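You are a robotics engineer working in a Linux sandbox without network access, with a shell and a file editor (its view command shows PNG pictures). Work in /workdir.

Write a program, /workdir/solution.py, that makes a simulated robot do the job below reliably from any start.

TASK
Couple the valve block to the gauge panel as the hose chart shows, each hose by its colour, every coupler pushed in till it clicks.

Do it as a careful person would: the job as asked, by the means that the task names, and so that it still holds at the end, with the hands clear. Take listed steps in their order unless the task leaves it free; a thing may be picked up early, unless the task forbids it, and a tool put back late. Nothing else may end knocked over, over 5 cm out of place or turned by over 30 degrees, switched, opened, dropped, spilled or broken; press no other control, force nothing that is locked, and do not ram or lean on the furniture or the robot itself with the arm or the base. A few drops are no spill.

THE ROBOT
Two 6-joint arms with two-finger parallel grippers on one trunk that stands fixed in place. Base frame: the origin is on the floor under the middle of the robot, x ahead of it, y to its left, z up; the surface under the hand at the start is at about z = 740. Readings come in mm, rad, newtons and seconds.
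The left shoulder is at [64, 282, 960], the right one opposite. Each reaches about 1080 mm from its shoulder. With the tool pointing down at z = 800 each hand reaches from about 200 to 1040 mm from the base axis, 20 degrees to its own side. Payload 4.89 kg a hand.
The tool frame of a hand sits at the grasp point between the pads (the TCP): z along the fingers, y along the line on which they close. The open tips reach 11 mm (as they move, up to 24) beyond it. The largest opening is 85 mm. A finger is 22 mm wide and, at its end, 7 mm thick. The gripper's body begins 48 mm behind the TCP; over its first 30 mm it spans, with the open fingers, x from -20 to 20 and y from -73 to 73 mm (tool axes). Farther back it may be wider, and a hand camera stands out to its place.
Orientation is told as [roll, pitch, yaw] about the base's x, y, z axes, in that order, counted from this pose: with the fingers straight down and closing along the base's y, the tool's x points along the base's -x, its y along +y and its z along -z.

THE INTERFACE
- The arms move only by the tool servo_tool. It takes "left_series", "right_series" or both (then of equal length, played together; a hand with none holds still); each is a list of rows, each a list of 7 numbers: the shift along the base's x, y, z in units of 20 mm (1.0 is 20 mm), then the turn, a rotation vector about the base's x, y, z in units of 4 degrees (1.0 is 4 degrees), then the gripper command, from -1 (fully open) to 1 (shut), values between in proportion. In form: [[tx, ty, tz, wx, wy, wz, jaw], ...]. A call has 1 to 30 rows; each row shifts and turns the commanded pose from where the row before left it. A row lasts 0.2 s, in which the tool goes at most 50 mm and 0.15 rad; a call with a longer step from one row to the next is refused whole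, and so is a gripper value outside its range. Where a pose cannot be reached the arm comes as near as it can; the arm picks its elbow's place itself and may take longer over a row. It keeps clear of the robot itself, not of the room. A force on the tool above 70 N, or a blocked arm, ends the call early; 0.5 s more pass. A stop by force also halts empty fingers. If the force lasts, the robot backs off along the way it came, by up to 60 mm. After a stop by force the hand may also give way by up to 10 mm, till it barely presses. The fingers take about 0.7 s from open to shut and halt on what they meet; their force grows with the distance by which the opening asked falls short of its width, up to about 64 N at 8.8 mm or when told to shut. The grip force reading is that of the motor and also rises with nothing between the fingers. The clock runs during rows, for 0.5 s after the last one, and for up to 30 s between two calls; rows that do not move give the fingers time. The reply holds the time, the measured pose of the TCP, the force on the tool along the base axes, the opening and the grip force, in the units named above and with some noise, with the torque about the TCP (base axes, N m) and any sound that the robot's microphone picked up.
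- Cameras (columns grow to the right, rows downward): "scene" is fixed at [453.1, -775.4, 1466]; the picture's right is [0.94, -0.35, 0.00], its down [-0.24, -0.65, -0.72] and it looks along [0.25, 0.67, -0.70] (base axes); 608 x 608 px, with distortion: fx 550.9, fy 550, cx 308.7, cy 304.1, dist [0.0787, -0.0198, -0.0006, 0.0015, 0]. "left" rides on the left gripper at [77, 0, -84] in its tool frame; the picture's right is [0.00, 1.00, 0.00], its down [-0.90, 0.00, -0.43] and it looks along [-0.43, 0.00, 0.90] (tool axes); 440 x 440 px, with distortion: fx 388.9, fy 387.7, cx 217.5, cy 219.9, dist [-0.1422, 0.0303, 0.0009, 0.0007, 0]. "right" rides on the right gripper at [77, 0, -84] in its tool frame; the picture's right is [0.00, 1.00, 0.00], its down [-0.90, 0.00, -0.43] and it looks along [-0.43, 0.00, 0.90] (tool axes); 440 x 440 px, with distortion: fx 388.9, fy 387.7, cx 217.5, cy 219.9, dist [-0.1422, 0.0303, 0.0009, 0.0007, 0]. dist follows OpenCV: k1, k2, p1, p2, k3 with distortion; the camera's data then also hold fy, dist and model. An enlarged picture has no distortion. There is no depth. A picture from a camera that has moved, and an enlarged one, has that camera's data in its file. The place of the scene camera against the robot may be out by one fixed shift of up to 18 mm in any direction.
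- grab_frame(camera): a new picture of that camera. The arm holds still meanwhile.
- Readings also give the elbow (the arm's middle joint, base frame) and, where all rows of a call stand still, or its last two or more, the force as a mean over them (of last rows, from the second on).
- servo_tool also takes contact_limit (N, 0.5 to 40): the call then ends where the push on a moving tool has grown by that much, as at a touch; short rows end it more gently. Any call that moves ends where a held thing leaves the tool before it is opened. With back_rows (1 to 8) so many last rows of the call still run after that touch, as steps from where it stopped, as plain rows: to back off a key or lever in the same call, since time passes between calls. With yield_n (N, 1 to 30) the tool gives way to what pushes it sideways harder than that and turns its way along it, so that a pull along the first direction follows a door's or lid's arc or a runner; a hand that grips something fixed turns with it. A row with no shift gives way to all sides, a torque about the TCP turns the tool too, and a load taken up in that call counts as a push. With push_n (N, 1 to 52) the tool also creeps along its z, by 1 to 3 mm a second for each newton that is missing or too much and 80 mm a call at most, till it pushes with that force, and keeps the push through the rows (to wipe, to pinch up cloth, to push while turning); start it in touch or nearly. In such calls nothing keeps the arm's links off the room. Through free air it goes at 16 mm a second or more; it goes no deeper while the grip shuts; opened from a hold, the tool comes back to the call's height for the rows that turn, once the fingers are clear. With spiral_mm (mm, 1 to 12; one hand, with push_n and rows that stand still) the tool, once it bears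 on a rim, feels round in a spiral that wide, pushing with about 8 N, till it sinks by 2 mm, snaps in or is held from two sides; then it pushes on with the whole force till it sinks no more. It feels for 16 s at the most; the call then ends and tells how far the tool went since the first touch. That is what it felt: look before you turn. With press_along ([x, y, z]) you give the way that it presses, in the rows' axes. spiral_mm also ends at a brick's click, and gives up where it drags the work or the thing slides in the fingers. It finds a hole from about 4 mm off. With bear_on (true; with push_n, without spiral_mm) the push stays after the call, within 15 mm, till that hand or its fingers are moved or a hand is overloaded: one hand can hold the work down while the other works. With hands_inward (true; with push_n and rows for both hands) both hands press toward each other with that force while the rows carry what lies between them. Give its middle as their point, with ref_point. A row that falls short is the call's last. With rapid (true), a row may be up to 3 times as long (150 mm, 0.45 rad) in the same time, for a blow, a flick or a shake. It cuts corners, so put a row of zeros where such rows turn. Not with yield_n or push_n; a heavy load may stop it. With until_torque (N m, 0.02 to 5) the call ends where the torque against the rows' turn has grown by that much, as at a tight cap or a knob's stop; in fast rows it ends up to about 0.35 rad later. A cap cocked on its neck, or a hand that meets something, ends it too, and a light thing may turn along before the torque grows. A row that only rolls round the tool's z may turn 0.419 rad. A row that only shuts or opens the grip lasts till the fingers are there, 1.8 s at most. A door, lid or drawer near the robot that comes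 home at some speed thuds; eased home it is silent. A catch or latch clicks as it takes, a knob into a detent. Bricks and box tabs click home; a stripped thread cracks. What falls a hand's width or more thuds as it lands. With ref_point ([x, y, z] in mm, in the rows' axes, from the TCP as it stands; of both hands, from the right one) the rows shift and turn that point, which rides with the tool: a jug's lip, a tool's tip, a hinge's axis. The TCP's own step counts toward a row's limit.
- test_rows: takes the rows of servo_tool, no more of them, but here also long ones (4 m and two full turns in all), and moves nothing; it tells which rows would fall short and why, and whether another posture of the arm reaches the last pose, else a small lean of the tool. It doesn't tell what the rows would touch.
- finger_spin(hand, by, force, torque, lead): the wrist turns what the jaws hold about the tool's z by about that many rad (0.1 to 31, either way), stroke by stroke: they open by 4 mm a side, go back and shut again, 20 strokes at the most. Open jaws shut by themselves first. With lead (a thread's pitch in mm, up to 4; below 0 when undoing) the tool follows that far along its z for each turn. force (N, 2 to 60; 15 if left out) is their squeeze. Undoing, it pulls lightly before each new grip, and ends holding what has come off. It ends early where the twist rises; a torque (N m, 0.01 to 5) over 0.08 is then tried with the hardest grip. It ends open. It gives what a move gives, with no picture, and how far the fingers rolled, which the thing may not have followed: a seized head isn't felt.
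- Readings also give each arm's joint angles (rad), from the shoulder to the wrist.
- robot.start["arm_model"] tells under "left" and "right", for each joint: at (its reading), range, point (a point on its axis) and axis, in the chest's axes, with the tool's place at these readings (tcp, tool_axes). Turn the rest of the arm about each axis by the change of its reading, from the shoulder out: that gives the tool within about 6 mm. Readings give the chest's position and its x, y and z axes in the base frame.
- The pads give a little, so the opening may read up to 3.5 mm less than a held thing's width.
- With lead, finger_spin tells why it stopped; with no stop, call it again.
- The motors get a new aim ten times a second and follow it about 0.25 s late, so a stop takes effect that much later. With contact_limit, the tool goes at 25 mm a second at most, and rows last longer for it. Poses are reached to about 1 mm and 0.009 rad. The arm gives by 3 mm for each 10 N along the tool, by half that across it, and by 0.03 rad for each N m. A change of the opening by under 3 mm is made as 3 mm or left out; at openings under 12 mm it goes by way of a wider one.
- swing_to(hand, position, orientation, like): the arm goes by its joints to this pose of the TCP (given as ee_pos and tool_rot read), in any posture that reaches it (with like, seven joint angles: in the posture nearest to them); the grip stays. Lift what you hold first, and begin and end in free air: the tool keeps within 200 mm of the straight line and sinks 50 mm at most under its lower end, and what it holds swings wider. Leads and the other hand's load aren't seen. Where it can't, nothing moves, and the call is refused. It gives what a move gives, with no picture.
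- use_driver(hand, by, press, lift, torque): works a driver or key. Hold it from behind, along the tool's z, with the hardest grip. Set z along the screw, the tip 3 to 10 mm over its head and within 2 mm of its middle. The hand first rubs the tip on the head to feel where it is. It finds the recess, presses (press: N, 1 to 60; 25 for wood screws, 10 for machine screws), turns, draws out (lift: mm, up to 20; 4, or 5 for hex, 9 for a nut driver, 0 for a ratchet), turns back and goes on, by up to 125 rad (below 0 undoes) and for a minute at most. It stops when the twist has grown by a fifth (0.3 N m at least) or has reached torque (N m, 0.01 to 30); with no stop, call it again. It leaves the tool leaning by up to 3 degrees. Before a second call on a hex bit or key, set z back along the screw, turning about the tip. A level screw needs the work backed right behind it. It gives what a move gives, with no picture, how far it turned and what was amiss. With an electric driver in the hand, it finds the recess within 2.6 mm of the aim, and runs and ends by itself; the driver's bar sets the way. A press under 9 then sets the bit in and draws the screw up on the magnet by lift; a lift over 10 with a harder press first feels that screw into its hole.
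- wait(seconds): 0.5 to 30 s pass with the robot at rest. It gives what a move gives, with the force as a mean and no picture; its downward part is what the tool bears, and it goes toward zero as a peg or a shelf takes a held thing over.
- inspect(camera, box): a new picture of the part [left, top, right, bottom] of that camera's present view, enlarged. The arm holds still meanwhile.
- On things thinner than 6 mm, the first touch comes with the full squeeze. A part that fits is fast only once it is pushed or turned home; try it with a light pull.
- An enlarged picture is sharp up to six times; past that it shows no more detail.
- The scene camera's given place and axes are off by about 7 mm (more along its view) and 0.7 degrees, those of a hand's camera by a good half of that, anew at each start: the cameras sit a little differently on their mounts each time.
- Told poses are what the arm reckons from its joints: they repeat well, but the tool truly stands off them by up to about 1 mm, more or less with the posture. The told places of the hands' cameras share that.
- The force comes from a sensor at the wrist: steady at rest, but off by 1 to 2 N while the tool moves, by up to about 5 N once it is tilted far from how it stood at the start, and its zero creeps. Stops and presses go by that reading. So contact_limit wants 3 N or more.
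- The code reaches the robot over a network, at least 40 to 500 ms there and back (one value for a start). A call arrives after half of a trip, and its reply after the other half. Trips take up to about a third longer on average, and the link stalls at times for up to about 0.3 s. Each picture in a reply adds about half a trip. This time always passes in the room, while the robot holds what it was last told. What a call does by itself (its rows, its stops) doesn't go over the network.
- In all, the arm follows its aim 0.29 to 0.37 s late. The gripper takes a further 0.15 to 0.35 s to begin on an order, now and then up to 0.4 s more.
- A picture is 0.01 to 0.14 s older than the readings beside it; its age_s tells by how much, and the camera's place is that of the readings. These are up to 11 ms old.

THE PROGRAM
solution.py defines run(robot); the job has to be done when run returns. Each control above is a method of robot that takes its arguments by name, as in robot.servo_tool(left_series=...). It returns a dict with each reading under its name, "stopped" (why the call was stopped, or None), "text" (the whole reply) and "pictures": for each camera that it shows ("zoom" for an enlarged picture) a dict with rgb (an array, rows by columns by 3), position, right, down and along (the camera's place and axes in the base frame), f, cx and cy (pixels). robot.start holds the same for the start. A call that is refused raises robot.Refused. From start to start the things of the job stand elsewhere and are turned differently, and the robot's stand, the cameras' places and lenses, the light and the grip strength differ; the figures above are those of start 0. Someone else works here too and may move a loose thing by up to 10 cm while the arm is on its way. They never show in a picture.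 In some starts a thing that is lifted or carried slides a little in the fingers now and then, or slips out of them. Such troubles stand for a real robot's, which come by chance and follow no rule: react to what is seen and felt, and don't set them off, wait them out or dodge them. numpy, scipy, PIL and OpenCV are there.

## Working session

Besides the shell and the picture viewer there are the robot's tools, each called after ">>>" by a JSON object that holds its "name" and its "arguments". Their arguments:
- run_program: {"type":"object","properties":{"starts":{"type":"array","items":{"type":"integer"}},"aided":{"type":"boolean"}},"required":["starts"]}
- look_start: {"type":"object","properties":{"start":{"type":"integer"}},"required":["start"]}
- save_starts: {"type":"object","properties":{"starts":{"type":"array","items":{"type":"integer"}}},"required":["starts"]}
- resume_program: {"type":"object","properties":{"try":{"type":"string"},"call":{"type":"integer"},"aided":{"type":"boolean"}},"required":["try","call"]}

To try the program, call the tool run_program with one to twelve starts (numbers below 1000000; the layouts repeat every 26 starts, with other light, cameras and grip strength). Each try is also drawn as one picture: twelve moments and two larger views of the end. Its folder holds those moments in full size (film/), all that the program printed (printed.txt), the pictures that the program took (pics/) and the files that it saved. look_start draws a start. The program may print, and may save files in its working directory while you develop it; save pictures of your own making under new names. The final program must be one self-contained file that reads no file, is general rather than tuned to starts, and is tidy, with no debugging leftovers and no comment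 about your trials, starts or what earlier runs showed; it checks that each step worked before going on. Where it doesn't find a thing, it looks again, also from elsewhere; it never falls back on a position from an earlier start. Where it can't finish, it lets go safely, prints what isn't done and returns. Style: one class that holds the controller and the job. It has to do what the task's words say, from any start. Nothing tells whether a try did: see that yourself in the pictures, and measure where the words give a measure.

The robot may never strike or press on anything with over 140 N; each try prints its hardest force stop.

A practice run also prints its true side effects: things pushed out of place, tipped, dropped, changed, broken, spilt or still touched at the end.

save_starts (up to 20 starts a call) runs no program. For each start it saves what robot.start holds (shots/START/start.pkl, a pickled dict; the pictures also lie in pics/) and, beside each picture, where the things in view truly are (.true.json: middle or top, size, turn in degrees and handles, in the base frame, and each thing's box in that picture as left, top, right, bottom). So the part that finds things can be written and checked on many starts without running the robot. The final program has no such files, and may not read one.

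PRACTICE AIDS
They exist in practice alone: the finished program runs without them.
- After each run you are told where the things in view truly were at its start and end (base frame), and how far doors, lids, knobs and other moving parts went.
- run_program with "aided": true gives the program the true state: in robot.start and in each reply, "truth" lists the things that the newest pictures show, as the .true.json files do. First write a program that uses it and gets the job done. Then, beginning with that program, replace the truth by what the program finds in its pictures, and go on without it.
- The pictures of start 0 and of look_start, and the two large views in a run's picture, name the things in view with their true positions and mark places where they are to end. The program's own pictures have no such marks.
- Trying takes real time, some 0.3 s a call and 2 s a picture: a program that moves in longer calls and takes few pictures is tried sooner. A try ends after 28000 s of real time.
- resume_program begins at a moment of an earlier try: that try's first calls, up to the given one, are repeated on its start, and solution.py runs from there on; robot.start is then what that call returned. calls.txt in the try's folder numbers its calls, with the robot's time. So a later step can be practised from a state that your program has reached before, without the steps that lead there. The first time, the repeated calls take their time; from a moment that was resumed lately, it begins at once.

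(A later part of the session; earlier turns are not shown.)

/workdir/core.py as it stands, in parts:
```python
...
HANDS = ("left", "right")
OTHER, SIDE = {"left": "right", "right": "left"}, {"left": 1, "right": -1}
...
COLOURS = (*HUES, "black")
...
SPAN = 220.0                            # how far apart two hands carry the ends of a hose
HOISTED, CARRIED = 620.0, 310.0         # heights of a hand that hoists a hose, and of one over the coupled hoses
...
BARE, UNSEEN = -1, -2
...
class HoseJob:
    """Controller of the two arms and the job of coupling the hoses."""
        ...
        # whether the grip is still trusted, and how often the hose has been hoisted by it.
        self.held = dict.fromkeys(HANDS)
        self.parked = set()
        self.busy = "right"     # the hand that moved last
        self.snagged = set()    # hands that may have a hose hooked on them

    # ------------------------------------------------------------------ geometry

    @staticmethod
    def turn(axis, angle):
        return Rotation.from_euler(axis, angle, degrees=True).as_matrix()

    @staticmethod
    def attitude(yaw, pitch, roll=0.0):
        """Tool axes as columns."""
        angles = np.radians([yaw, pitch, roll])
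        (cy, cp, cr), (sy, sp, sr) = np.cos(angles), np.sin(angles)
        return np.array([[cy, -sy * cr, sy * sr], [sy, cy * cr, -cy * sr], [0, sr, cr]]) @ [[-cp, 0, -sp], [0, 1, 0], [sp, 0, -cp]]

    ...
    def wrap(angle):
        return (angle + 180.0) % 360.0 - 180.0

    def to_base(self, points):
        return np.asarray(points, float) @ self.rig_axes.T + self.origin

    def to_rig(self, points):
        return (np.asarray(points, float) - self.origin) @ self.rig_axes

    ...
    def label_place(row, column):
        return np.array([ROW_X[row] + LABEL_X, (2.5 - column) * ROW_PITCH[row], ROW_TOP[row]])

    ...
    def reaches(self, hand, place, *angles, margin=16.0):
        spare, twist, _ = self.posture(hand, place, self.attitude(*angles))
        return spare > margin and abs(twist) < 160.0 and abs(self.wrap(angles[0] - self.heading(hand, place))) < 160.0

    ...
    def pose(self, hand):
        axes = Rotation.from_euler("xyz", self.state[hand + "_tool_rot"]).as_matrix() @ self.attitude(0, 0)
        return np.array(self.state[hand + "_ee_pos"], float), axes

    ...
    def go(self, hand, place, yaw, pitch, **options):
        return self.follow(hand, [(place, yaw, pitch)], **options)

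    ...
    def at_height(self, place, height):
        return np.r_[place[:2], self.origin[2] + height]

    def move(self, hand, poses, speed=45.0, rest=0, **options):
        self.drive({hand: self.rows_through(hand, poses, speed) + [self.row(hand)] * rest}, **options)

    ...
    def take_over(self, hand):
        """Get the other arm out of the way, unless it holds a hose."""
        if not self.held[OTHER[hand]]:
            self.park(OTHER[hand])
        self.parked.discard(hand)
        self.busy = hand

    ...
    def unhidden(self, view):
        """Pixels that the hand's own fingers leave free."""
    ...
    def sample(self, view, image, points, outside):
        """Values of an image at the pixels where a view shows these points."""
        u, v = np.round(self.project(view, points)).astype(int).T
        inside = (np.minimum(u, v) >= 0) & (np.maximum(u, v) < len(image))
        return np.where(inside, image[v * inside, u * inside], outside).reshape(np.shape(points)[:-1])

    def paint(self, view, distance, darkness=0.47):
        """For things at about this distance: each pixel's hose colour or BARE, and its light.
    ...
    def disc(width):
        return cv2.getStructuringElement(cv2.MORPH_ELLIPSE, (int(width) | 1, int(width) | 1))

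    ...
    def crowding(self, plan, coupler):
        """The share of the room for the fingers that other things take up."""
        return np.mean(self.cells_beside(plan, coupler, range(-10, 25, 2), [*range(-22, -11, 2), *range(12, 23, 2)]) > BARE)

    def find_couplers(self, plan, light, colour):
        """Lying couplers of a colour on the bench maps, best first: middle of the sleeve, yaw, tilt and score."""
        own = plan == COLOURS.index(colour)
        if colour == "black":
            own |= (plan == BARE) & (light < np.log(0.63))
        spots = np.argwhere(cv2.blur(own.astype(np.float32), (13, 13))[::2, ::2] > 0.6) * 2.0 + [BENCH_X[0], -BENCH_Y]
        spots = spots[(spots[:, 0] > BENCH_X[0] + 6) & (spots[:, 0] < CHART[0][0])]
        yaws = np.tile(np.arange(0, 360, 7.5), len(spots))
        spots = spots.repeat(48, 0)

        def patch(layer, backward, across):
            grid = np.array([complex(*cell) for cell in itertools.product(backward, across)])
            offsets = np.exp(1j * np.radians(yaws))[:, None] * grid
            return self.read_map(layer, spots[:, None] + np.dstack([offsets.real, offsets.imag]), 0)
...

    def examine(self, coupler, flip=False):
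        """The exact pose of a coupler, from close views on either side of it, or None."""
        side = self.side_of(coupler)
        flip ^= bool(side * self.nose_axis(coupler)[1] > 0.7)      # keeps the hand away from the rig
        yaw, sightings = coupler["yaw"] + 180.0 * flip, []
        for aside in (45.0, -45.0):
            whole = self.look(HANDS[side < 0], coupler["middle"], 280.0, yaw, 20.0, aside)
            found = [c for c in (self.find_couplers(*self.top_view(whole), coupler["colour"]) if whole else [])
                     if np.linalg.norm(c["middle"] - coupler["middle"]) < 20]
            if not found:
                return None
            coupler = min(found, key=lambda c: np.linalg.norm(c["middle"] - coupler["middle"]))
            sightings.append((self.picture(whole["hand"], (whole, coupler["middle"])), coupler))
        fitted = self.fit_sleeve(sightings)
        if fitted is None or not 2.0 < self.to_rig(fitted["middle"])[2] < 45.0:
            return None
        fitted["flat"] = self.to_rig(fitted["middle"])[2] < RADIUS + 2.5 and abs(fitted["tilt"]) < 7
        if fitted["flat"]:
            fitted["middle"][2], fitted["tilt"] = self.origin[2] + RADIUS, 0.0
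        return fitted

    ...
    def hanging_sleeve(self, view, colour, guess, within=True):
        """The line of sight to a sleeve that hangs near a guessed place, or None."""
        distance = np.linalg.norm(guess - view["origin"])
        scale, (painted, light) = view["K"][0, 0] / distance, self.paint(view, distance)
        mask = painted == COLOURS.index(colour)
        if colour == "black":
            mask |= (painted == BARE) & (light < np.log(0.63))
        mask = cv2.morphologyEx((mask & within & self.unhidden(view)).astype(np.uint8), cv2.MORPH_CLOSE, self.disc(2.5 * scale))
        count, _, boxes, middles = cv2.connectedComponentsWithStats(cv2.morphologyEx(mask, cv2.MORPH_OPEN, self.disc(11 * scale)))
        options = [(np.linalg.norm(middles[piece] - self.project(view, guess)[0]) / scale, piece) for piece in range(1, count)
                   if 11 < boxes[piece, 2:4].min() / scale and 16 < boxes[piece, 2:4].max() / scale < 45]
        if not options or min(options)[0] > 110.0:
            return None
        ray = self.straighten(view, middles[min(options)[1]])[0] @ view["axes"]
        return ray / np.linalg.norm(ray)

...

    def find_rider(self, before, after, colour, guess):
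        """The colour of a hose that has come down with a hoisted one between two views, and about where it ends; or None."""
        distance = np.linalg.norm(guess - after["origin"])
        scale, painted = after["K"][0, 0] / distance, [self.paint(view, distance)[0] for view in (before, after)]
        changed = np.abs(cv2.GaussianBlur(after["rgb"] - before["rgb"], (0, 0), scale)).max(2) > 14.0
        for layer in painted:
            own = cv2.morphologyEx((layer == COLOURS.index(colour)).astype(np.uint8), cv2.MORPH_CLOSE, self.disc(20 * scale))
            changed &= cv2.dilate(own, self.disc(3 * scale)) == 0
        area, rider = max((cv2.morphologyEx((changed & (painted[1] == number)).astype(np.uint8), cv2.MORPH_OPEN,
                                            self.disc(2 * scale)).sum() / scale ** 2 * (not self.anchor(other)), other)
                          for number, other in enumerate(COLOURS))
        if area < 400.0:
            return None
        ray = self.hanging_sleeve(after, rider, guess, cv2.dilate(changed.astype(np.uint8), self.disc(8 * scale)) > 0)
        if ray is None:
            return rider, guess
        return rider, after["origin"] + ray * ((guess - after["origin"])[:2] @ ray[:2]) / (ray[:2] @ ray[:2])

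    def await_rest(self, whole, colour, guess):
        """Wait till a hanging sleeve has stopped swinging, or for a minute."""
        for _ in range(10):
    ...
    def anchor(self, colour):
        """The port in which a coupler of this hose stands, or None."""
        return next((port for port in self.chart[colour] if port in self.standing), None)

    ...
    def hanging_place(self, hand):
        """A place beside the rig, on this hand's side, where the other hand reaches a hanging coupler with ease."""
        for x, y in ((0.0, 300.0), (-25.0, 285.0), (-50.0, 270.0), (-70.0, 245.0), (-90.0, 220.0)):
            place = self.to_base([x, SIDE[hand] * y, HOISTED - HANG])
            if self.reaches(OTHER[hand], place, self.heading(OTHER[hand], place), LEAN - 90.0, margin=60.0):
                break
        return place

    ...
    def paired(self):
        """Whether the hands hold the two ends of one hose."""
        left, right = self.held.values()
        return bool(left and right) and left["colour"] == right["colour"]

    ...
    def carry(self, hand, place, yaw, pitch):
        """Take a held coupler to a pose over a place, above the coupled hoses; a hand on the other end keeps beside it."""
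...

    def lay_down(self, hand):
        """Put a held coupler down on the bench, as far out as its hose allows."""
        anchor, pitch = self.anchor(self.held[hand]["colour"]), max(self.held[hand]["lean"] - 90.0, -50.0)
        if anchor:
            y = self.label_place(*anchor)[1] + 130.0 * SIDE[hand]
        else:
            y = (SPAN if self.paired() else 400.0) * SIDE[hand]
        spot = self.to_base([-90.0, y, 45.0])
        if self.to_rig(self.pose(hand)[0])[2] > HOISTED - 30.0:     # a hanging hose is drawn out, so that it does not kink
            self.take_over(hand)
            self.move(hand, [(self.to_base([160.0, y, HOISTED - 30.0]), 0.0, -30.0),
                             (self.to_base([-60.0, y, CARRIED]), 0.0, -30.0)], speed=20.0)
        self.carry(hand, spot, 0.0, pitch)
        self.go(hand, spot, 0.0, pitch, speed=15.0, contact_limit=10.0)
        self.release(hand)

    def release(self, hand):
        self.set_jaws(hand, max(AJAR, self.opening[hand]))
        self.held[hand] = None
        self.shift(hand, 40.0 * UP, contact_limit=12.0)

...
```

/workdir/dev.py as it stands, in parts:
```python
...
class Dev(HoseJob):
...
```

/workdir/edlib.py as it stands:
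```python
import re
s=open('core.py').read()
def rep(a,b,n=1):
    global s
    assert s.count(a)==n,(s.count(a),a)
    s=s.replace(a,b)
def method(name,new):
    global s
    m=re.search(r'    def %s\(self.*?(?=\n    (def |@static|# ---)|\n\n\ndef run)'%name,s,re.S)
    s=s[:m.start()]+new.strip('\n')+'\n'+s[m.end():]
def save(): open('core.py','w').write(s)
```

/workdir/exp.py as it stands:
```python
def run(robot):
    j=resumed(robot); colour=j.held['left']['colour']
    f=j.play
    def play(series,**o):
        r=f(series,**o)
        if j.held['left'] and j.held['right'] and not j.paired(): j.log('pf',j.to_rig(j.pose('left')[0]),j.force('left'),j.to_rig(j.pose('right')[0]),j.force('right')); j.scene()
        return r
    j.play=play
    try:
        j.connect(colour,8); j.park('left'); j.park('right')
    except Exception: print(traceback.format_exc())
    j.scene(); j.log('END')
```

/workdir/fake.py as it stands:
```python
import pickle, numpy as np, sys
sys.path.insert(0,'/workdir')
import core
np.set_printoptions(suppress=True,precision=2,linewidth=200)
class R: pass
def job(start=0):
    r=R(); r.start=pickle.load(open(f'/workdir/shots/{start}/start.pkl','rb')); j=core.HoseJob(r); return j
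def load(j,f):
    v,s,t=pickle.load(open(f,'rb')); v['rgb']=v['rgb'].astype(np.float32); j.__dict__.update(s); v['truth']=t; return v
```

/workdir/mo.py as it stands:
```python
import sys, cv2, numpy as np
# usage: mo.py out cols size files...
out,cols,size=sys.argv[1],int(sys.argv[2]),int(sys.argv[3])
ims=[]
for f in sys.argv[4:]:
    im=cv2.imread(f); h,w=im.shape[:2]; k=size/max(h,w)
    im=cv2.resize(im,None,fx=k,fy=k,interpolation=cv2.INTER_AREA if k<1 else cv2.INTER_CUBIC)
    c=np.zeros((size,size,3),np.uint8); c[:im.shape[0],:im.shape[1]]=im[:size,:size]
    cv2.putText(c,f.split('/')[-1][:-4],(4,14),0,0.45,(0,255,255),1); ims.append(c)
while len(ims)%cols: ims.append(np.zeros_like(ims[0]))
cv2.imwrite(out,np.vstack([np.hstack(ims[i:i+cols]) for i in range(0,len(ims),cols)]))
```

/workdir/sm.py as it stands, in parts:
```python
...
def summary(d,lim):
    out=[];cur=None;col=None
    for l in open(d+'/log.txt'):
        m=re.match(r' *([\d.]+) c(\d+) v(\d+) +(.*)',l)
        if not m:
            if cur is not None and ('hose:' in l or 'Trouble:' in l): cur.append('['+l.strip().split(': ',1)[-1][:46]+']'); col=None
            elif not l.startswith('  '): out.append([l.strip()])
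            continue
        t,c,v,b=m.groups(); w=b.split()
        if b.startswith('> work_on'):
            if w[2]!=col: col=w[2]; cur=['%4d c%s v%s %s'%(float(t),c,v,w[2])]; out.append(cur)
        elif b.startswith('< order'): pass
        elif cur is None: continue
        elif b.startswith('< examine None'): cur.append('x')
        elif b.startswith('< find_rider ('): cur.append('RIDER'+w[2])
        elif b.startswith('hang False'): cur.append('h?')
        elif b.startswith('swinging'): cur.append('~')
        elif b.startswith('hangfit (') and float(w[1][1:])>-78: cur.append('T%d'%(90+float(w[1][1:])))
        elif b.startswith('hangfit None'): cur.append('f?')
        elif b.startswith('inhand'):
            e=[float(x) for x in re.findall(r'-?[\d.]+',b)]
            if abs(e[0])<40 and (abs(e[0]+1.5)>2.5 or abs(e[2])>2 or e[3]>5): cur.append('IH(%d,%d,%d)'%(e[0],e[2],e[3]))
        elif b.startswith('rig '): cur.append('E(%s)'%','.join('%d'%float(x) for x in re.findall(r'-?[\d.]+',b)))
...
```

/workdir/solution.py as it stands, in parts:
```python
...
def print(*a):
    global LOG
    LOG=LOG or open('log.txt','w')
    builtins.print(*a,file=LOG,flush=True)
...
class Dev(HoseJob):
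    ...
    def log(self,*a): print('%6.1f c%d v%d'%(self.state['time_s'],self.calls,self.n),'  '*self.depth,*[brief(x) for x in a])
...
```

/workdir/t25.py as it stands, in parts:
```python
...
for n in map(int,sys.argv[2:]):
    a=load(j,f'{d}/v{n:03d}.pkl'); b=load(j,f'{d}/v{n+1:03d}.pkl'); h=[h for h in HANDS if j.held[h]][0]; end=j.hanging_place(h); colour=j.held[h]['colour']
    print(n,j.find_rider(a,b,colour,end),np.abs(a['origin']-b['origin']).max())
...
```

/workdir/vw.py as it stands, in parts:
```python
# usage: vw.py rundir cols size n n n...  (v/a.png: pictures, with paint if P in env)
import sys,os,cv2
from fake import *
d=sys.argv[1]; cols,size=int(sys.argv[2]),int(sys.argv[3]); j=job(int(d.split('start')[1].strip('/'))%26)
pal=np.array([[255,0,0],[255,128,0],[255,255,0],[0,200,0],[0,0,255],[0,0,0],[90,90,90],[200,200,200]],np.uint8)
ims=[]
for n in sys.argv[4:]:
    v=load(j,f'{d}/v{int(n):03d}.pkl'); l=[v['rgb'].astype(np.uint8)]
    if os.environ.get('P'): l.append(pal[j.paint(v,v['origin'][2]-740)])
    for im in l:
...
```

View /workdir/v/a.png

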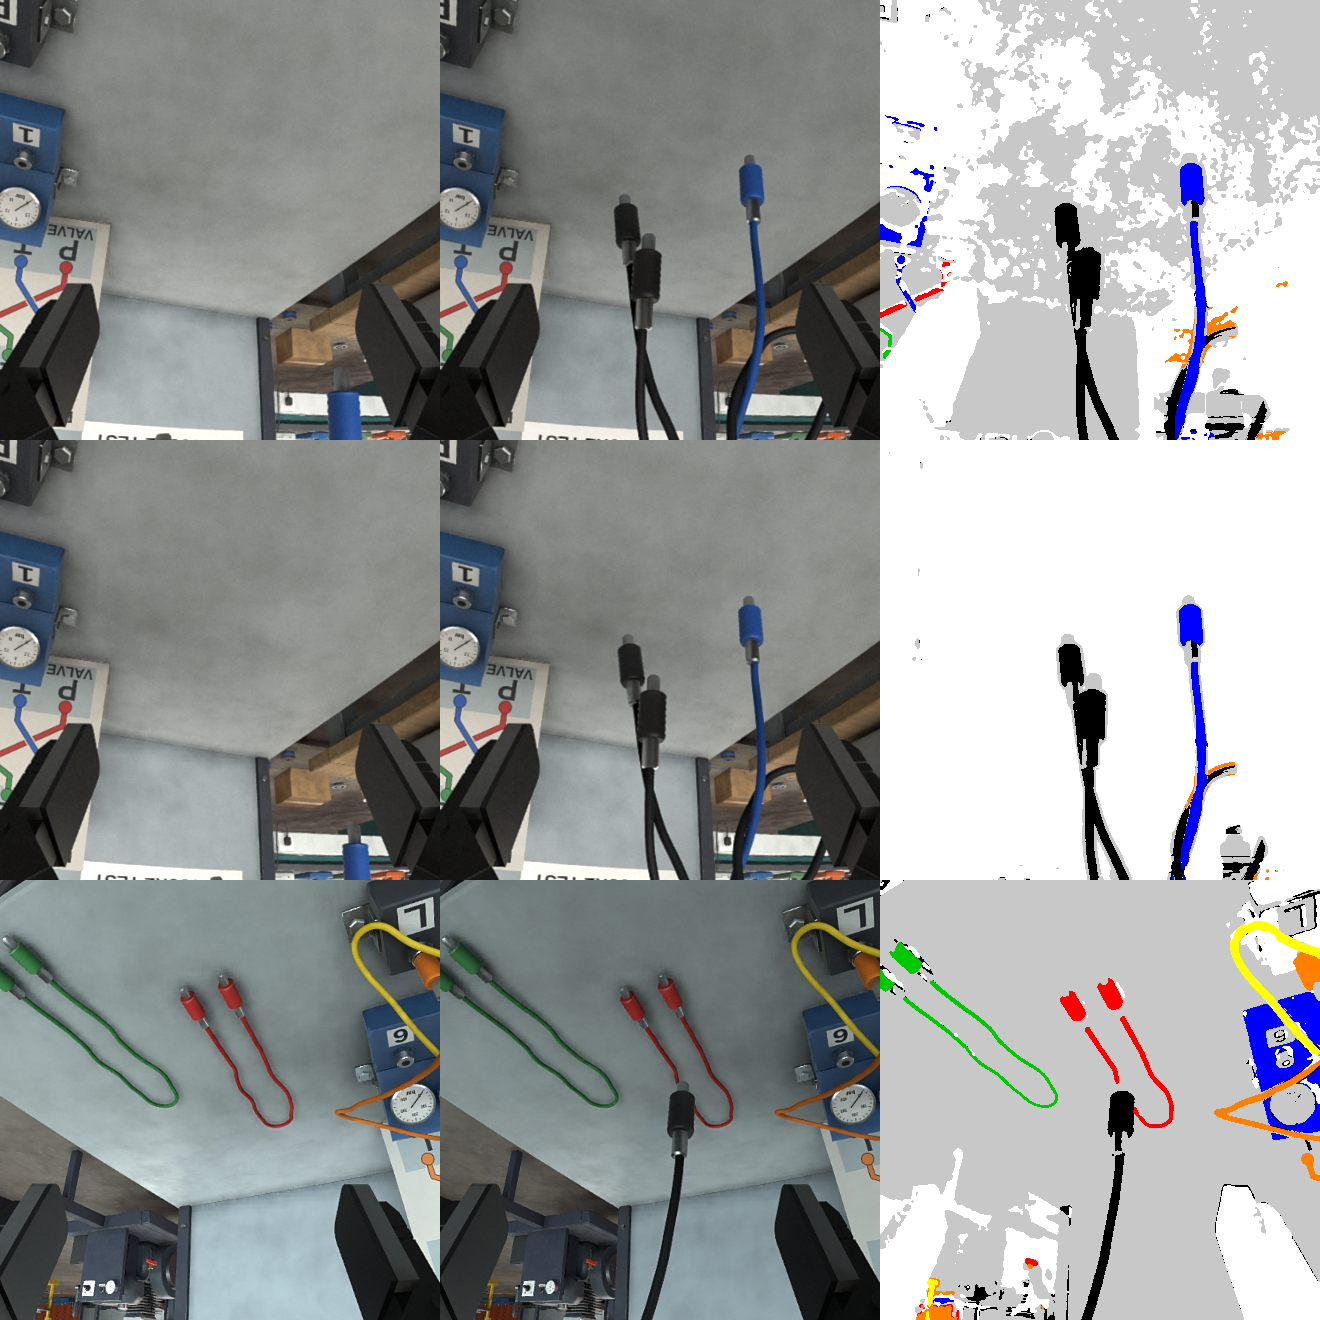

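```bash
cd /workdir && cat > ed14.py <<'EOF'
from edlib import *
method('find_rider','''
    def find_rider(self, before, after, colour, guess):
        """The colour of a hose that has come down with a hoisted one between two views, and about where it ends; or None."""
        distance = np.linalg.norm(guess - after["origin"])
        scale, (was, now) = after["K"][0, 0] / distance, (self.paint(view, distance)[0] for view in (before, after))
        exposure = np.median((after["rgb"] + 1.0) / (before["rgb"] + 1.0), axis=(0, 1))
        changed = np.abs(cv2.GaussianBlur(after["rgb"] - exposure * before["rgb"], (0, 0), scale)).max(2) > 14.0
        for painted in (was, now):
            own = cv2.morphologyEx((painted == COLOURS.index(colour)).astype(np.uint8), cv2.MORPH_CLOSE, self.disc(20 * scale))
            changed &= cv2.dilate(own, self.disc(3 * scale)) == 0
        fresh = now[cv2.morphologyEx((changed & (now != was) & (now != BARE)).astype(np.uint8), cv2.MORPH_OPEN, self.disc(3)) > 0]
        area, rider = max((np.sum(fresh == number) / scale ** 2, other)
                          for number, other in enumerate(COLOURS) if not self.anchor(other))
        if area < 400.0:
            return None
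        ray = self.hanging_sleeve(after, rider, guess, cv2.dilate(changed.astype(np.uint8), self.disc(8 * scale)) > 0)
        if ray is None:
            return rider, guess
        return rider, after["origin"] + ray * ((guess - after["origin"])[:2] @ ray[:2]) / (ray[:2] @ ray[:2])
''')
save()
EOF
python ed14.py; cat > t26.py <<'EOF'
# areas seen by find_rider in all hoists of these runs
from fake import *
import core,re,glob
from core import *
src=open('core.py').read().replace("        if area < 400.0:","        self.area=(round(area),rider)\n        if area < 400.0:"); ns={}; exec(src,ns)
for d in sys.argv[1:]:
    j=job(int(d.split('start')[1])%26); j.__class__=ns['HoseJob']; out=[]
    N=[int(l.split()[2][1:])-2 for l in open(d+'/log.txt') if '< find_rider' in l] or [0]
    for n in N:
        a=load(j,f'{d}/v{n:03d}.pkl'); b=load(j,f'{d}/v{n+1:03d}.pkl'); h=[h for h in HANDS if j.held[h]][0]; end=j.hanging_place(h); colour=j.held[h]['colour']
        r=j.find_rider(a,b,colour,end); out.append('%d:%s/%s=%d%s'%(n,colour[:3],j.area[1][:3],j.area[0],' %s'%(r[1]-end).round() if r else ''))
    print(d[5:],' '.join(out))
EOF
python t26.py runs/028_start57 runs/029_start52 runs/030_start52; python mkx.py runs/027_start57/s0149.pkl exp.py; sed -i 's/j.connect(colour,8)/j.connect(colour,16)/' solution.py
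```

```text
028_start57 0:yel/blu=1596 [ 12. -13.  67.]
029_start52 0:blu/bla=2572 [ 15. -16.  -1.]
030_start52 0:blu/bla=2475 [  4. -11. 104.] 16:blu/bla=2349 [  7. -21.   8.] 25:bla/red=0 31:bla/red=0
```

>>> {"name": "resume_program", "arguments": {"try": "027_start57", "call": 151}}

```text
start 57: the program ran to its end; ended at 1338 s after 415 calls; force stops 0; side effects: none; picture: runs/031_start57/film.png
truly, at the start (base frame, mm): red test hose middle [854.0, -459.0, 745.0]; red coupler middle [740.0, -351.0, 748.0], turned -129.0 degrees; red coupler middle [725.0, -388.0, 748.0], turned -129.0 degrees; blue test hose middle [852.0, 302.0, 747.0]; blue coupler middle [746.0, 412.0, 748.0], turned -133.0 degrees; blue coupler middle [722.0, 380.0, 748.0], turned -129.0 degrees; yellow test hose middle [796.0, 256.0, 746.0]; yellow coupler middle [652.0, 207.0, 748.0], turned -64.0 degrees; yellow coupler middle [669.0, 171.0, 748.0], turned -64.0 degrees; green test hose middle [797.0, -431.0, 744.0]; green coupler middle [645.0, -442.0, 748.0], turned -78.0 degrees; green coupler middle [652.0, -483.0, 748.0], turned -80.0 degrees; black test hose middle [812.0, 357.0, 743.0]; black coupler middle [661.0, 326.0, 748.0], turned -72.0 degrees; black coupler middle [675.0, 289.0, 748.0], turned -72.0 degrees; orange test hose middle [907.0, -298.0, 743.0]
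truly, at the end (base frame, mm): red test hose middle [854.0, -459.0, 745.0]; red coupler middle [740.0, -351.0, 748.0], turned -129.0 degrees; red coupler middle [728.0, -383.0, 748.0], turned -132.0 degrees; blue test hose middle [712.0, 109.0, 839.0]; blue coupler middle [698.0, 39.0, 812.0], turned 52.0 degrees; blue coupler middle [836.0, 105.0, 804.0], turned -126.0 degrees; yellow test hose middle [713.0, 274.0, 753.0]; yellow coupler middle [619.0, 149.0, 750.0], turned -175.0 degrees; yellow coupler middle [637.0, 371.0, 748.0], turned 167.0 degrees; green test hose middle [797.0, -430.0, 744.0]; green coupler middle [645.0, -442.0, 748.0], turned -77.0 degrees; green coupler middle [653.0, -483.0, 748.0], turned -78.0 degrees; black test hose middle [812.0, 349.0, 743.0]; black coupler middle [660.0, 320.0, 748.0], turned -66.0 degrees; black coupler middle [677.0, 277.0, 748.0], turned -75.0 degrees; orange test hose middle [828.0, -167.0, 839.0]
```

```bash
cd /workdir && python sm.py 200 runs/031_start57; cut -c1-190 runs/031_start57/log.txt | grep -v " \. \| hang True" | head -150
```

```text
== runs/031_start57
 328 c0 v0 yellow RIDER(blue take ~ [the grip on the blue coupler was 0.0 mm wide]
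 371 c28 v11 yellow RIDER(blue take PART ~ LAY THUD take ~ l>1 ok r>T ok E(-149,389,8,-15,0) pickl35 take ~ r>5 spiral ok l>A nobore SWEEP spiral nobore SWEEP spiral nobore [the bore of port A was not found]
 920 c252 v53 yellow LAY E(-96,52,8,90,0) UNPLUG DRAW POP take f? f? f? f? f? [the hanging end of the yellow hose was not fou]
1123 c327 v76 yellow take T58 [the hanging end of the yellow hose was not wit]
1161 c348 v85 yellow take f? f? f? f? f? [the hanging end of the yellow hose was not fou]
1219 c375 v98 yellow LAY THUD E(-88,-272,8,161,0) pickl35 LAY
1337.0 END
 328.1 c0 v0  > work_on yellow
 328.1 c0 v0    > hoist left
 338.7 c5 v2      < find_rider (blue [706.6 246.3 967.2]) cpu 0.08
 340.3 c6 v2    < hoist (blue [706.6 246.3 967.2]) cpu 0.13
 340.3 c6 v2    > take_hanging right blue [706.6 246.3 967.2]
 343.9 c11 v5      swinging
 358.3 c22 v11      hangfit (-88.5 161.0 0.76 -0.34)
 358.3 c22 v11      < hanging_grasp (([717.1 264.1 974.6] 36.8 -33.8 -1.21) 57.0) cpu 0.02
Trouble: the grip on the blue coupler was 0.0 mm wide
 367.0 c26 v11  > recover
 371.9 c28 v11  > work_on yellow
 371.9 c28 v11    > hoist left
 397.8 c35 v13      < find_rider (blue [704.2 258.4 962.5]) cpu 0.08
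 399.5 c36 v13    < hoist (blue [704.2 258.4 962.5]) cpu 0.15
 399.5 c36 v13    > take_hanging right blue [704.2 258.4 962.5]
 409.4 c48 v20      hangfit (-89.1 83.7 0.72 -0.30)
 409.4 c48 v20      < hanging_grasp (([722.9 262.4 969. ] 36.5 -32.4 -0.64) 57.0) cpu 0.01
 418.2 c51 v20      > part_hoses left
 427.2 c52 v20        pf [-70.3 500.1 759.5] [-0.9 -0.7 -2.2] [ 23.2 292.5 227.5] [-1.3  1.   0.8]
 475.8 c55 v20        pf [-70.4 500.  759.6] [-0.9 -0.6 -1.5] [ -70.1 -500.6  760.1] [-2.6  1.5  0.2]
 475.8 c56 v20        swinging
 487.0 c57 v20        > lay_down left
 495.7 c59 v20          pf [-59.9 401.3 309.6] [-1.  -1.1 -1.1] [ -70.2 -500.6  760.2] [-2.5  1.3  0.4]
 497.6 c61 v20          pf [-90.  399.6 309.7] [-1.3 -1.4 -1.7] [ -70.1 -500.5  760.2] [-2.3  1.3  0.4]
 509.6 c63 v20          pf [-89.6 400.   45.3] [-1.9 -0.6 -1.2] [ -70.1 -500.5  760.2] [-2.1  0.7  0.7]
 511.6 c65 v20          pf [-89.7 400.   45.3] [-1.8 -0.7 -0.9] [ -70.2 -500.6  760.2] [-1.8  0.7  0.6]
 514.7 c68 v20  < work_on True cpu 1.10
 514.7 c68 v20  > work_on yellow
 514.7 c68 v20    > hoist right
 517.3 c70 v20      HEARD thud
 537.4 c75 v22      < find_rider None cpu 0.06
 537.4 c75 v22    < hoist (blue [ 671.3 -314.8  901.2]) cpu 0.13
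 537.4 c75 v22    > take_hanging left blue [ 671.3 -314.8  901.2]
 541.3 c80 v25      swinging
 556.1 c91 v31      hangfit (-87.5 106.5 0.76 -0.25)
 556.1 c91 v31      < hanging_grasp (([ 625.1 -279.4  935. ] -40.7 -35.1 -1.38) 57.0) cpu 0.02
 572.1 c97 v31  < work_on True cpu 0.90
 572.1 c97 v31  > work_on yellow
 572.1 c97 v31    > plug left (1 0)
 579.0 c100 v32      < sleeve_front 0.75 cpu 0.02
 590.2 c106 v32        < held_sideways True cpu 0.01
 590.2 c106 v32      < enter_bore True cpu 0.01
 590.2 c106 v32      > press_home left (1 0) [837.3 104.9 823.3] 0 57.0
 604.1 c114 v32        HEARD snap
 615.1 c120 v32  < work_on True cpu 0.17
 615.1 c120 v32  > work_on yellow
 615.1 c120 v32    > plug right (0 1)
 631.8 c125 v33      < sleeve_front 1.50 cpu 0.02
 642.6 c131 v33        < held_sideways True cpu 0.01
 642.6 c131 v33      < enter_bore True cpu 0.01
 642.6 c131 v33      > press_home right (0 1) [698.8  38.9 831.9] 0 57.0
 658.4 c140 v33        HEARD snap
 667.7 c145 v33  < work_on True cpu 0.16
 667.7 c145 v33  > work_on yellow
 693.8 c159 v39      rig [-149.  389.    8.] -15 0
 693.8 c159 v39    < examine {yellow [552.4 360.5 749.2] 0.00 -14.8 -1.13 0.99 0.03 True} cpu 0.75
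 693.8 c159 v39    > pick left {yellow [552.4 360.5 749.2] 0.00 -14.8 -1.13 0.99 0.03 True} 35
 709.0 c168 v40  < work_on True cpu 2.1
 709.0 c168 v40  > work_on yellow
 709.0 c168 v40    > hoist left
 751.0 c174 v42      < find_rider None cpu 0.05
 751.0 c174 v42    < hoist (yellow [700.5 270.  901.2]) cpu 0.13
 751.0 c174 v42    > take_hanging right yellow [700.5 270.  901.2]
 754.9 c179 v45      swinging
 769.3 c190 v51      hangfit (-85.1 -159.8 0.76 -0.05)
 769.3 c190 v51      < hanging_grasp (([640.6 313.3 809.3] 41.1 -37.5 -1.74) 57.0) cpu 0.02
 787.1 c196 v51  < work_on True cpu 0.91
 787.1 c196 v51  > work_on yellow
 787.1 c196 v51    > plug right (1 4)
 793.8 c199 v52      < sleeve_front -0.75 cpu 0.02
 806.9 c203 v52        !! ['the right tool went since the first touch: [1.1, 2.0, -6.0]', 'stopped in row 2 (right hand): it sank and bears again, or is held from two sides; the commanded po
 810.7 c206 v52        < held_sideways True cpu 0.01
 810.7 c206 v52      < enter_bore True cpu 0.02
 810.7 c206 v52      > press_home right (1 4) [ 835.1 -112.3  821.3] 50 57.0
 824.1 c214 v52        HEARD snap
 833.0 c219 v52  < work_on True cpu 0.17
 833.0 c219 v52  > work_on yellow
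 833.0 c219 v52    > plug left (0 2)
 849.5 c224 v53      < sleeve_front 0.25 cpu 0.02
 856.1 c227 v53      < enter_bore False cpu 0.01
 857.7 c228 v53      > sweep_mouth left [679.6  -6.4 834. ] 0 -55.0 [1. 0. 0.]
 877.4 c235 v53        !! ['the left tool went since the first touch: [-7.7, -2.9, -10.3]', 'stopped in row 2 (left hand): it sank and bears again, or is held from two sides; the commanded p
 881.2 c238 v53        < held_sideways False cpu 0.01
 881.2 c238 v53      < enter_bore False cpu 0.03
 882.7 c239 v53      > sweep_mouth left [679.6  -6.4 834. ] 0 -55.0 [0. 1. 0.]
 906.2 c246 v53        !! ['the left tool went since the first touch: [-7.4, -0.9, -9.9]', 'stopped in row 2 (left hand): it sank and bears again, or is held from two sides; the commanded po
 910.0 c249 v53        < held_sideways False cpu 0.01
 910.0 c249 v53      < enter_bore False cpu 0.03
Trouble: the bore of port A was not found
 920.4 c252 v53  > recover
 920.4 c252 v53  > work_on yellow
 920.4 c252 v53    > lay_down left
 938.1 c257 v53  < work_on True cpu 0.05
 938.1 c257 v53  > work_on yellow
 966.8 c270 v59      rig [-96.  52.   8.] 90 0
 966.8 c270 v59    < examine {yellow [603.   22.8 749.2] 0.00 90.5 -0.80 0.82 0.39 True} cpu 0.95
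1001.0 c284 v63    > unplug (1 4)
1013.3 c288 v63      > draw_out right (1 4) -20 50 1.00
1030.2 c298 v63        HEARD pop
1041.1 c300 v63  < work_on True cpu 3.1
1041.1 c300 v63  > work_on yellow
1041.1 c300 v63    > hoist right
1088.6 c306 v65      < find_rider None cpu 0.05
1088.6 c306 v65    < hoist (yellow [ 671.3 -314.8  901.2]) cpu 0.14
1088.6 c306 v65    > take_hanging left yellow [ 671.3 -314.8  901.2]
1099.0 c318 v72      hangfit None
1104.5 c321 v74      hangfit None
1110.3 c324 v76      hangfit None
1110.3 c324 v76      hangfit None
1110.3 c324 v76      hangfit None
Trouble: the hanging end of the yellow hose was not found
1110.3 c325 v76  > recover
1123.1 c327 v76  > work_on yellow
1123.1 c327 v76    > hoist right
1145.0 c333 v78      < find_rider None cpu 0.05
1145.0 c333 v78    < hoist (yellow [ 671.3 -314.8  901.2]) cpu 0.11
1145.0 c333 v78    > take_hanging left yellow [ 671.3 -314.8  901.2]
1155.4 c345 v85      hangfit (-31.2 27.8 0.68 -0.01)
1155.4 c345 v85      < hanging_grasp None cpu 0.01
Trouble: the hanging end of the yellow hose was not within reach
1155.4 c346 v85  > recover
1161.7 c348 v85  > work_on yellow
1161.7 c348 v85    > hoist right
1185.3 c354 v87      < find_rider None cpu 0.05
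1185.3 c354 v87    < hoist (yellow [ 671.3 -314.8  901.2]) cpu 0.10
1185.3 c354 v87    > take_hanging left yellow [ 671.3 -314.8  901.2]
1195.5 c366 v94      hangfit None
1200.4 c369 v96      hangfit None
1200.4 c369 v96      hangfit None
1209.2 c372 v98      hangfit None
1209.2 c372 v98      hangfit None
Trouble: the hanging end of the yellow hose was not found
1209.2 c373 v98  > recover
1219.1 c375 v98  > work_on yellow
1219.1 c375 v98    > lay_down right
1248.6 c383 v98  < work_on True cpu 0.07
1248.6 c383 v98  > work_on yellow
1248.6 c384 v98    HEARD thud
1269.6 c396 v104      rig [ -88. -272.    8.] 161 0
1269.6 c396 v104    < examine {yellow [ 608.  -301.7  749.2] 0.00 161.1 0.80 0.90 0.06 True} cpu 0.95
1269.6 c396 v104    > pick left {yellow [ 608.  -301.7  749.2] 0.00 161.1 0.80 0.90 0.06 True} 35
1301.2 c406 v105  < work_on True cpu 2.4
1301.2 c406 v105  > lay_down left
1337.0 c415 v105  END
```

```bash
cd /workdir && python vw.py runs/031_start57 4 400 36 37 39 44 50 51 52 53 59 71 84 95 && cp v/a.png v/b.png; ls runs/031_start57/pics/*scene.png | wc -l; python mo.py v/a.png 6 266 $(ls runs/031_start57/pics/*scene.png | head -18); python - <<'EOF'
import cv2,numpy as np
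a,b=[cv2.imread(f'/workdir/v/{n}.png') for n in 'ab']
a=cv2.resize(a,(1600,a.shape[0]*1600//a.shape[1])); cv2.imwrite('/workdir/v/a.png',np.vstack([b,a]))
EOF
```

```text
23
```

View /workdir/v/a.png

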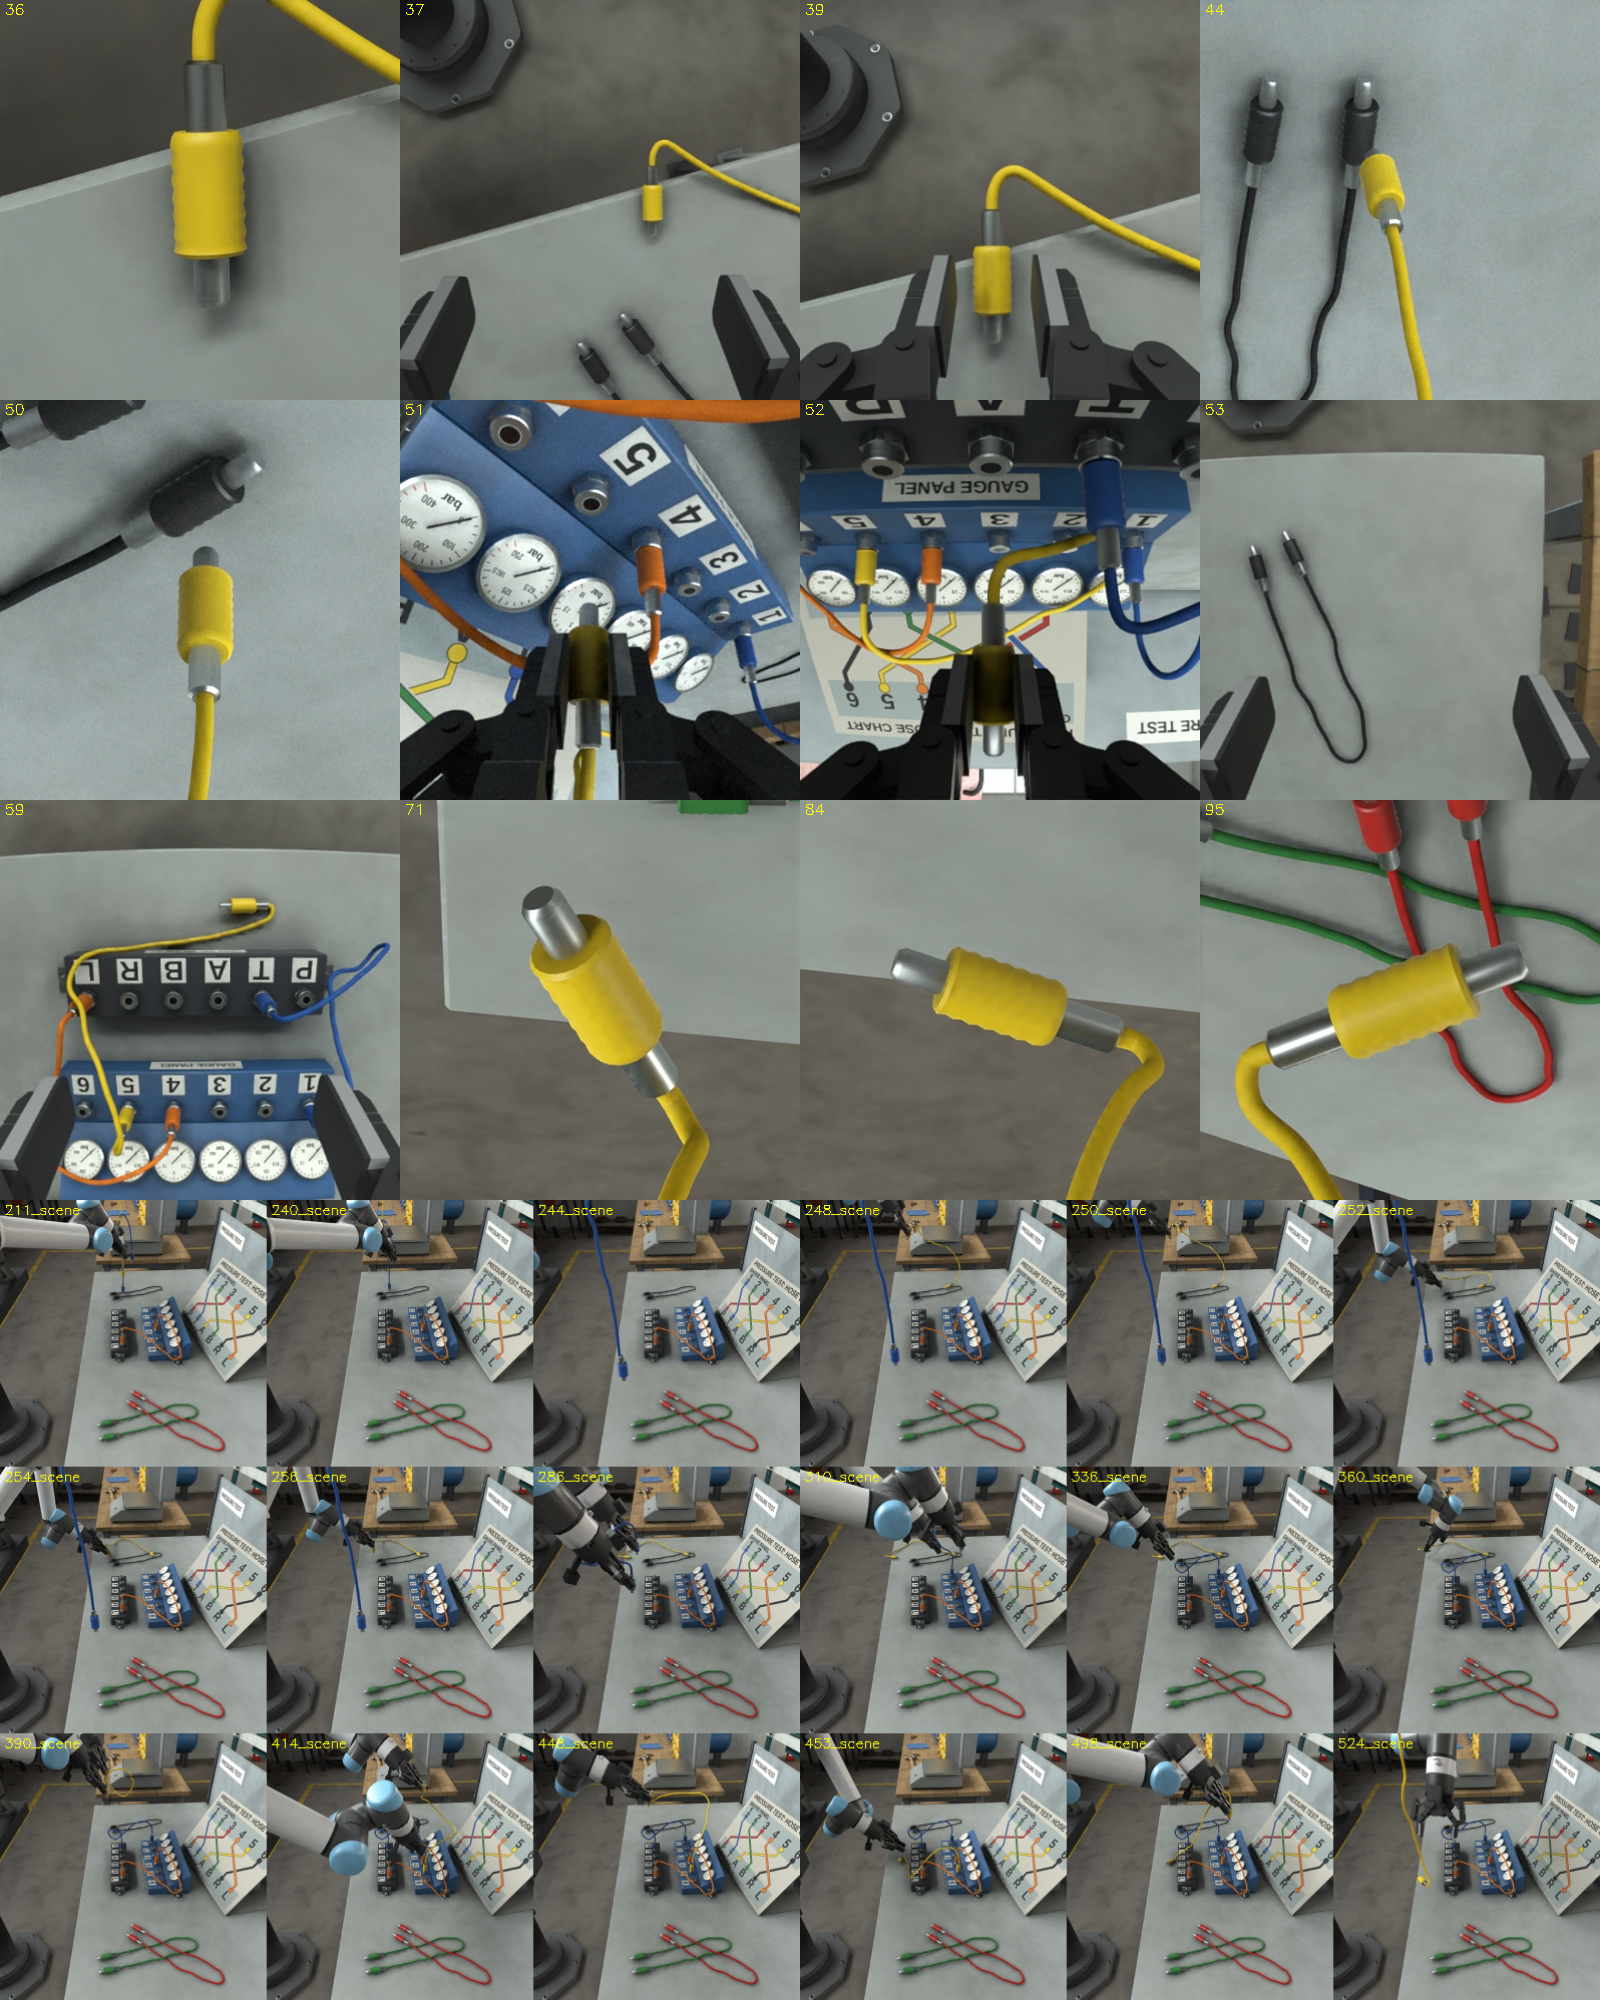

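```bash
cd /workdir && cat > ed15.py <<'EOF'
from edlib import *
rep('''    @staticmethod
    def disc(width):''','''    def pixels_of(self, view, colour, distance):
        """The pixels of a view that may show a hose of this colour, at about this distance."""
        painted, light = self.paint(view, distance)
        return self.with_colour(painted, light, colour) & self.unhidden(view)

    @staticmethod
    def with_colour(painted, light, colour):
        return (painted == COLOURS.index(colour)) | ((colour == "black") & (painted == BARE) & (light < np.log(0.63)))

    @staticmethod
    def disc(width):''')
rep('''        own = plan == COLOURS.index(colour)
        if colour == "black":
            own |= (plan == BARE) & (light < np.log(0.63))
''','''        own = self.with_colour(plan, light, colour)
''')
rep('''        scale, (painted, light) = view["K"][0, 0] / distance, self.paint(view, distance)
        mask = painted == COLOURS.index(colour)
        if colour == "black":
            mask |= (painted == BARE) & (light < np.log(0.63))
        mask = cv2.morphologyEx((mask & within & self.unhidden(view)).astype(np.uint8), cv2.MORPH_CLOSE, self.disc(2.5 * scale))
''','''        scale, mask = view["K"][0, 0] / distance, self.pixels_of(view, colour, distance) & within
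        mask = cv2.morphologyEx(mask.astype(np.uint8), cv2.MORPH_CLOSE, self.disc(2.5 * scale))
''')
rep('''    def examine(self, coupler, flip=False):''','''    def hose_side(self, view, coupler):
        """Up to 1 where a view shows the hose leaving a coupler at its rear, down to -1 where it does so at the front."""
        own = self.pixels_of(view, coupler["colour"], np.linalg.norm(coupler["middle"] - view["origin"]))
        grid = np.array(list(itertools.product((31.0, 33.0, 35.0), (-1.5, 0.0, 1.5), [0.0])))
        offsets = grid @ self.attitude(coupler["yaw"], coupler["tilt"]).T
        rear, front = (self.sample(view, own, coupler["middle"] + way * offsets, False).mean() for way in (-1, 1))
        return rear - front

    def examine(self, coupler, flip=False):''')
rep('''        fitted["flat"] = self.to_rig''','''        if np.mean([self.hose_side(view, fitted) for view, _ in sightings]) < -0.5:
            fitted["yaw"], fitted["tilt"] = self.wrap(fitted["yaw"] + 180.0), -fitted["tilt"]
        fitted["flat"] = self.to_rig''')
method('lay_down','''
    def lay_down(self, hand):
        """Put a held coupler down on the bench, as far out as its hose allows."""
        held, side = self.held[hand], SIDE[hand]
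        anchor, yaw, pitch = self.anchor(held["colour"]), 0.0, max(held["lean"] - 90.0, -50.0)
        if anchor or self.paired():
            spot = self.to_base([-90.0, self.label_place(*anchor)[1] + 130.0 * side if anchor else SPAN * side, 45.0])
        else:
            spot = self.to_base([-20.0, 480.0 * side, 35.0])
        if self.to_rig(self.pose(hand)[0])[2] > HOISTED - 30.0:     # a hanging hose is drawn out, so that it does not kink
            yaw = -40.0 * side
            pitch = max([pitch] + [lean for lean in range(-30, 36, 5) if self.reaches(hand, spot, yaw, lean)])
            self.take_over(hand)
            self.move(hand, [(self.to_base([160.0, 300.0 * side, HOISTED - 30.0]), 0.0, -30.0),
                             (self.at_height(spot, CARRIED), yaw, min(pitch, 0.0))], speed=20.0)
        else:
            self.carry(hand, spot, yaw, pitch)
        self.go(hand, spot, yaw, pitch, speed=15.0, contact_limit=10.0)
        self.release(hand)
''')
save()
EOF
python ed15.py && cat > t27.py <<'EOF'
from fake import *
from core import *
import glob,re
R=[]
for d in sorted(glob.glob('runs/02[2457]_start*'))+['runs/031_start57']:
    j=job(int(d.split('start')[1])%26)
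    for l in open(d+'/log.txt'):
        m=re.match(r' *[\d.]+ c\d+ v(\d+) +< examine \{(\w+) \[(.*?)\] (\S+) (\S+)',l)
        if not m: continue
        n=int(m.group(1)); c=dict(colour=m.group(2),middle=np.array(m.group(3).split(),float),tilt=float(m.group(4)),yaw=float(m.group(5)))
        s=[j.hose_side(load(j,f'{d}/v{k:03d}.pkl'),c) for k in (n-3,n-1)]; R.append((c['colour'],np.mean(s)))
        if np.mean(s)<0.4: print(d[5:],n,c['colour'],np.round(s,2),j.to_rig(c['middle']).round())
for c in COLOURS: print(c,np.percentile([s for k,s in R if k==c],[0,5,50]).round(2),sum(k==c for k,s in R))
EOF
python t27.py
```

```text
031_start57 39 yellow [-1. -1.] [-149.  389.    8.]
red [0.94 1.   1.  ] 58
orange [0.83 0.97 1.  ] 55
yellow [-1.    0.96  1.  ] 66
green [0.83 0.94 1.  ] 57
blue [0.44 0.83 1.  ] 61
black [0.44 0.94 1.  ] 63
```

```bash
cd /workdir && cat > ed16.py <<'EOF'
from edlib import *
method('lay_down','''
    def lay_down(self, hand):
        """Put a held coupler down on the bench, as far out as its hose allows."""
        held, side = self.held[hand], SIDE[hand]
        anchor, yaw, pitch = self.anchor(held["colour"]), 0.0, max(held["lean"] - 90.0, -50.0)
        alone = not (anchor or self.paired())
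        if alone:
            spot = self.to_base([-20.0, 480.0 * side, 35.0])
        else:
            spot = self.to_base([-90.0, self.label_place(*anchor)[1] + 130.0 * side if anchor else SPAN * side, 45.0])
        if alone and self.to_rig(self.pose(hand)[0])[2] > HOISTED - 30.0:   # a hanging hose is drawn out, so as not to kink
            yaw = -40.0 * side
            pitch = max([pitch] + [lean for lean in np.arange(-30.0, held["lean"], 5.0) if self.reaches(hand, spot, yaw, lean)])
            self.take_over(hand)
            self.move(hand, [(self.to_base([160.0, 300.0 * side, HOISTED - 30.0]), 0.0, -30.0),
                             (self.at_height(spot, CARRIED), yaw, min(pitch, 0.0))], speed=20.0)
        else:
            self.carry(hand, spot, yaw, pitch)
        self.go(hand, spot, yaw, pitch, speed=15.0, contact_limit=10.0)
        self.release(hand)
''')
save()
EOF
python ed16.py && cat > bias.py <<'EOF'

def _crowding(self,plan,c):
    return HoseJob.crowding(self,plan,c)+0.005*self.to_rig(c['middle'])[1]*{'blue':1,'yellow':-1}.get(c['colour'],0)*(not any(self.awkward_colours.count(x)>1 for x in [c['colour']]))
def _pick(self,hand,c,lean,f=Dev.pick):
    self.awkward_colours+= [c['colour']]*2; return f(self,hand,c,lean)
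Dev.awkward_colours=[]; Dev.crowding=_crowding; Dev.pick=_pick
EOF
cat core.py dev.py bias.py > solution.py && python -c "import solution" && cp core.py core_v6a.py
```

```text
(no output)
```

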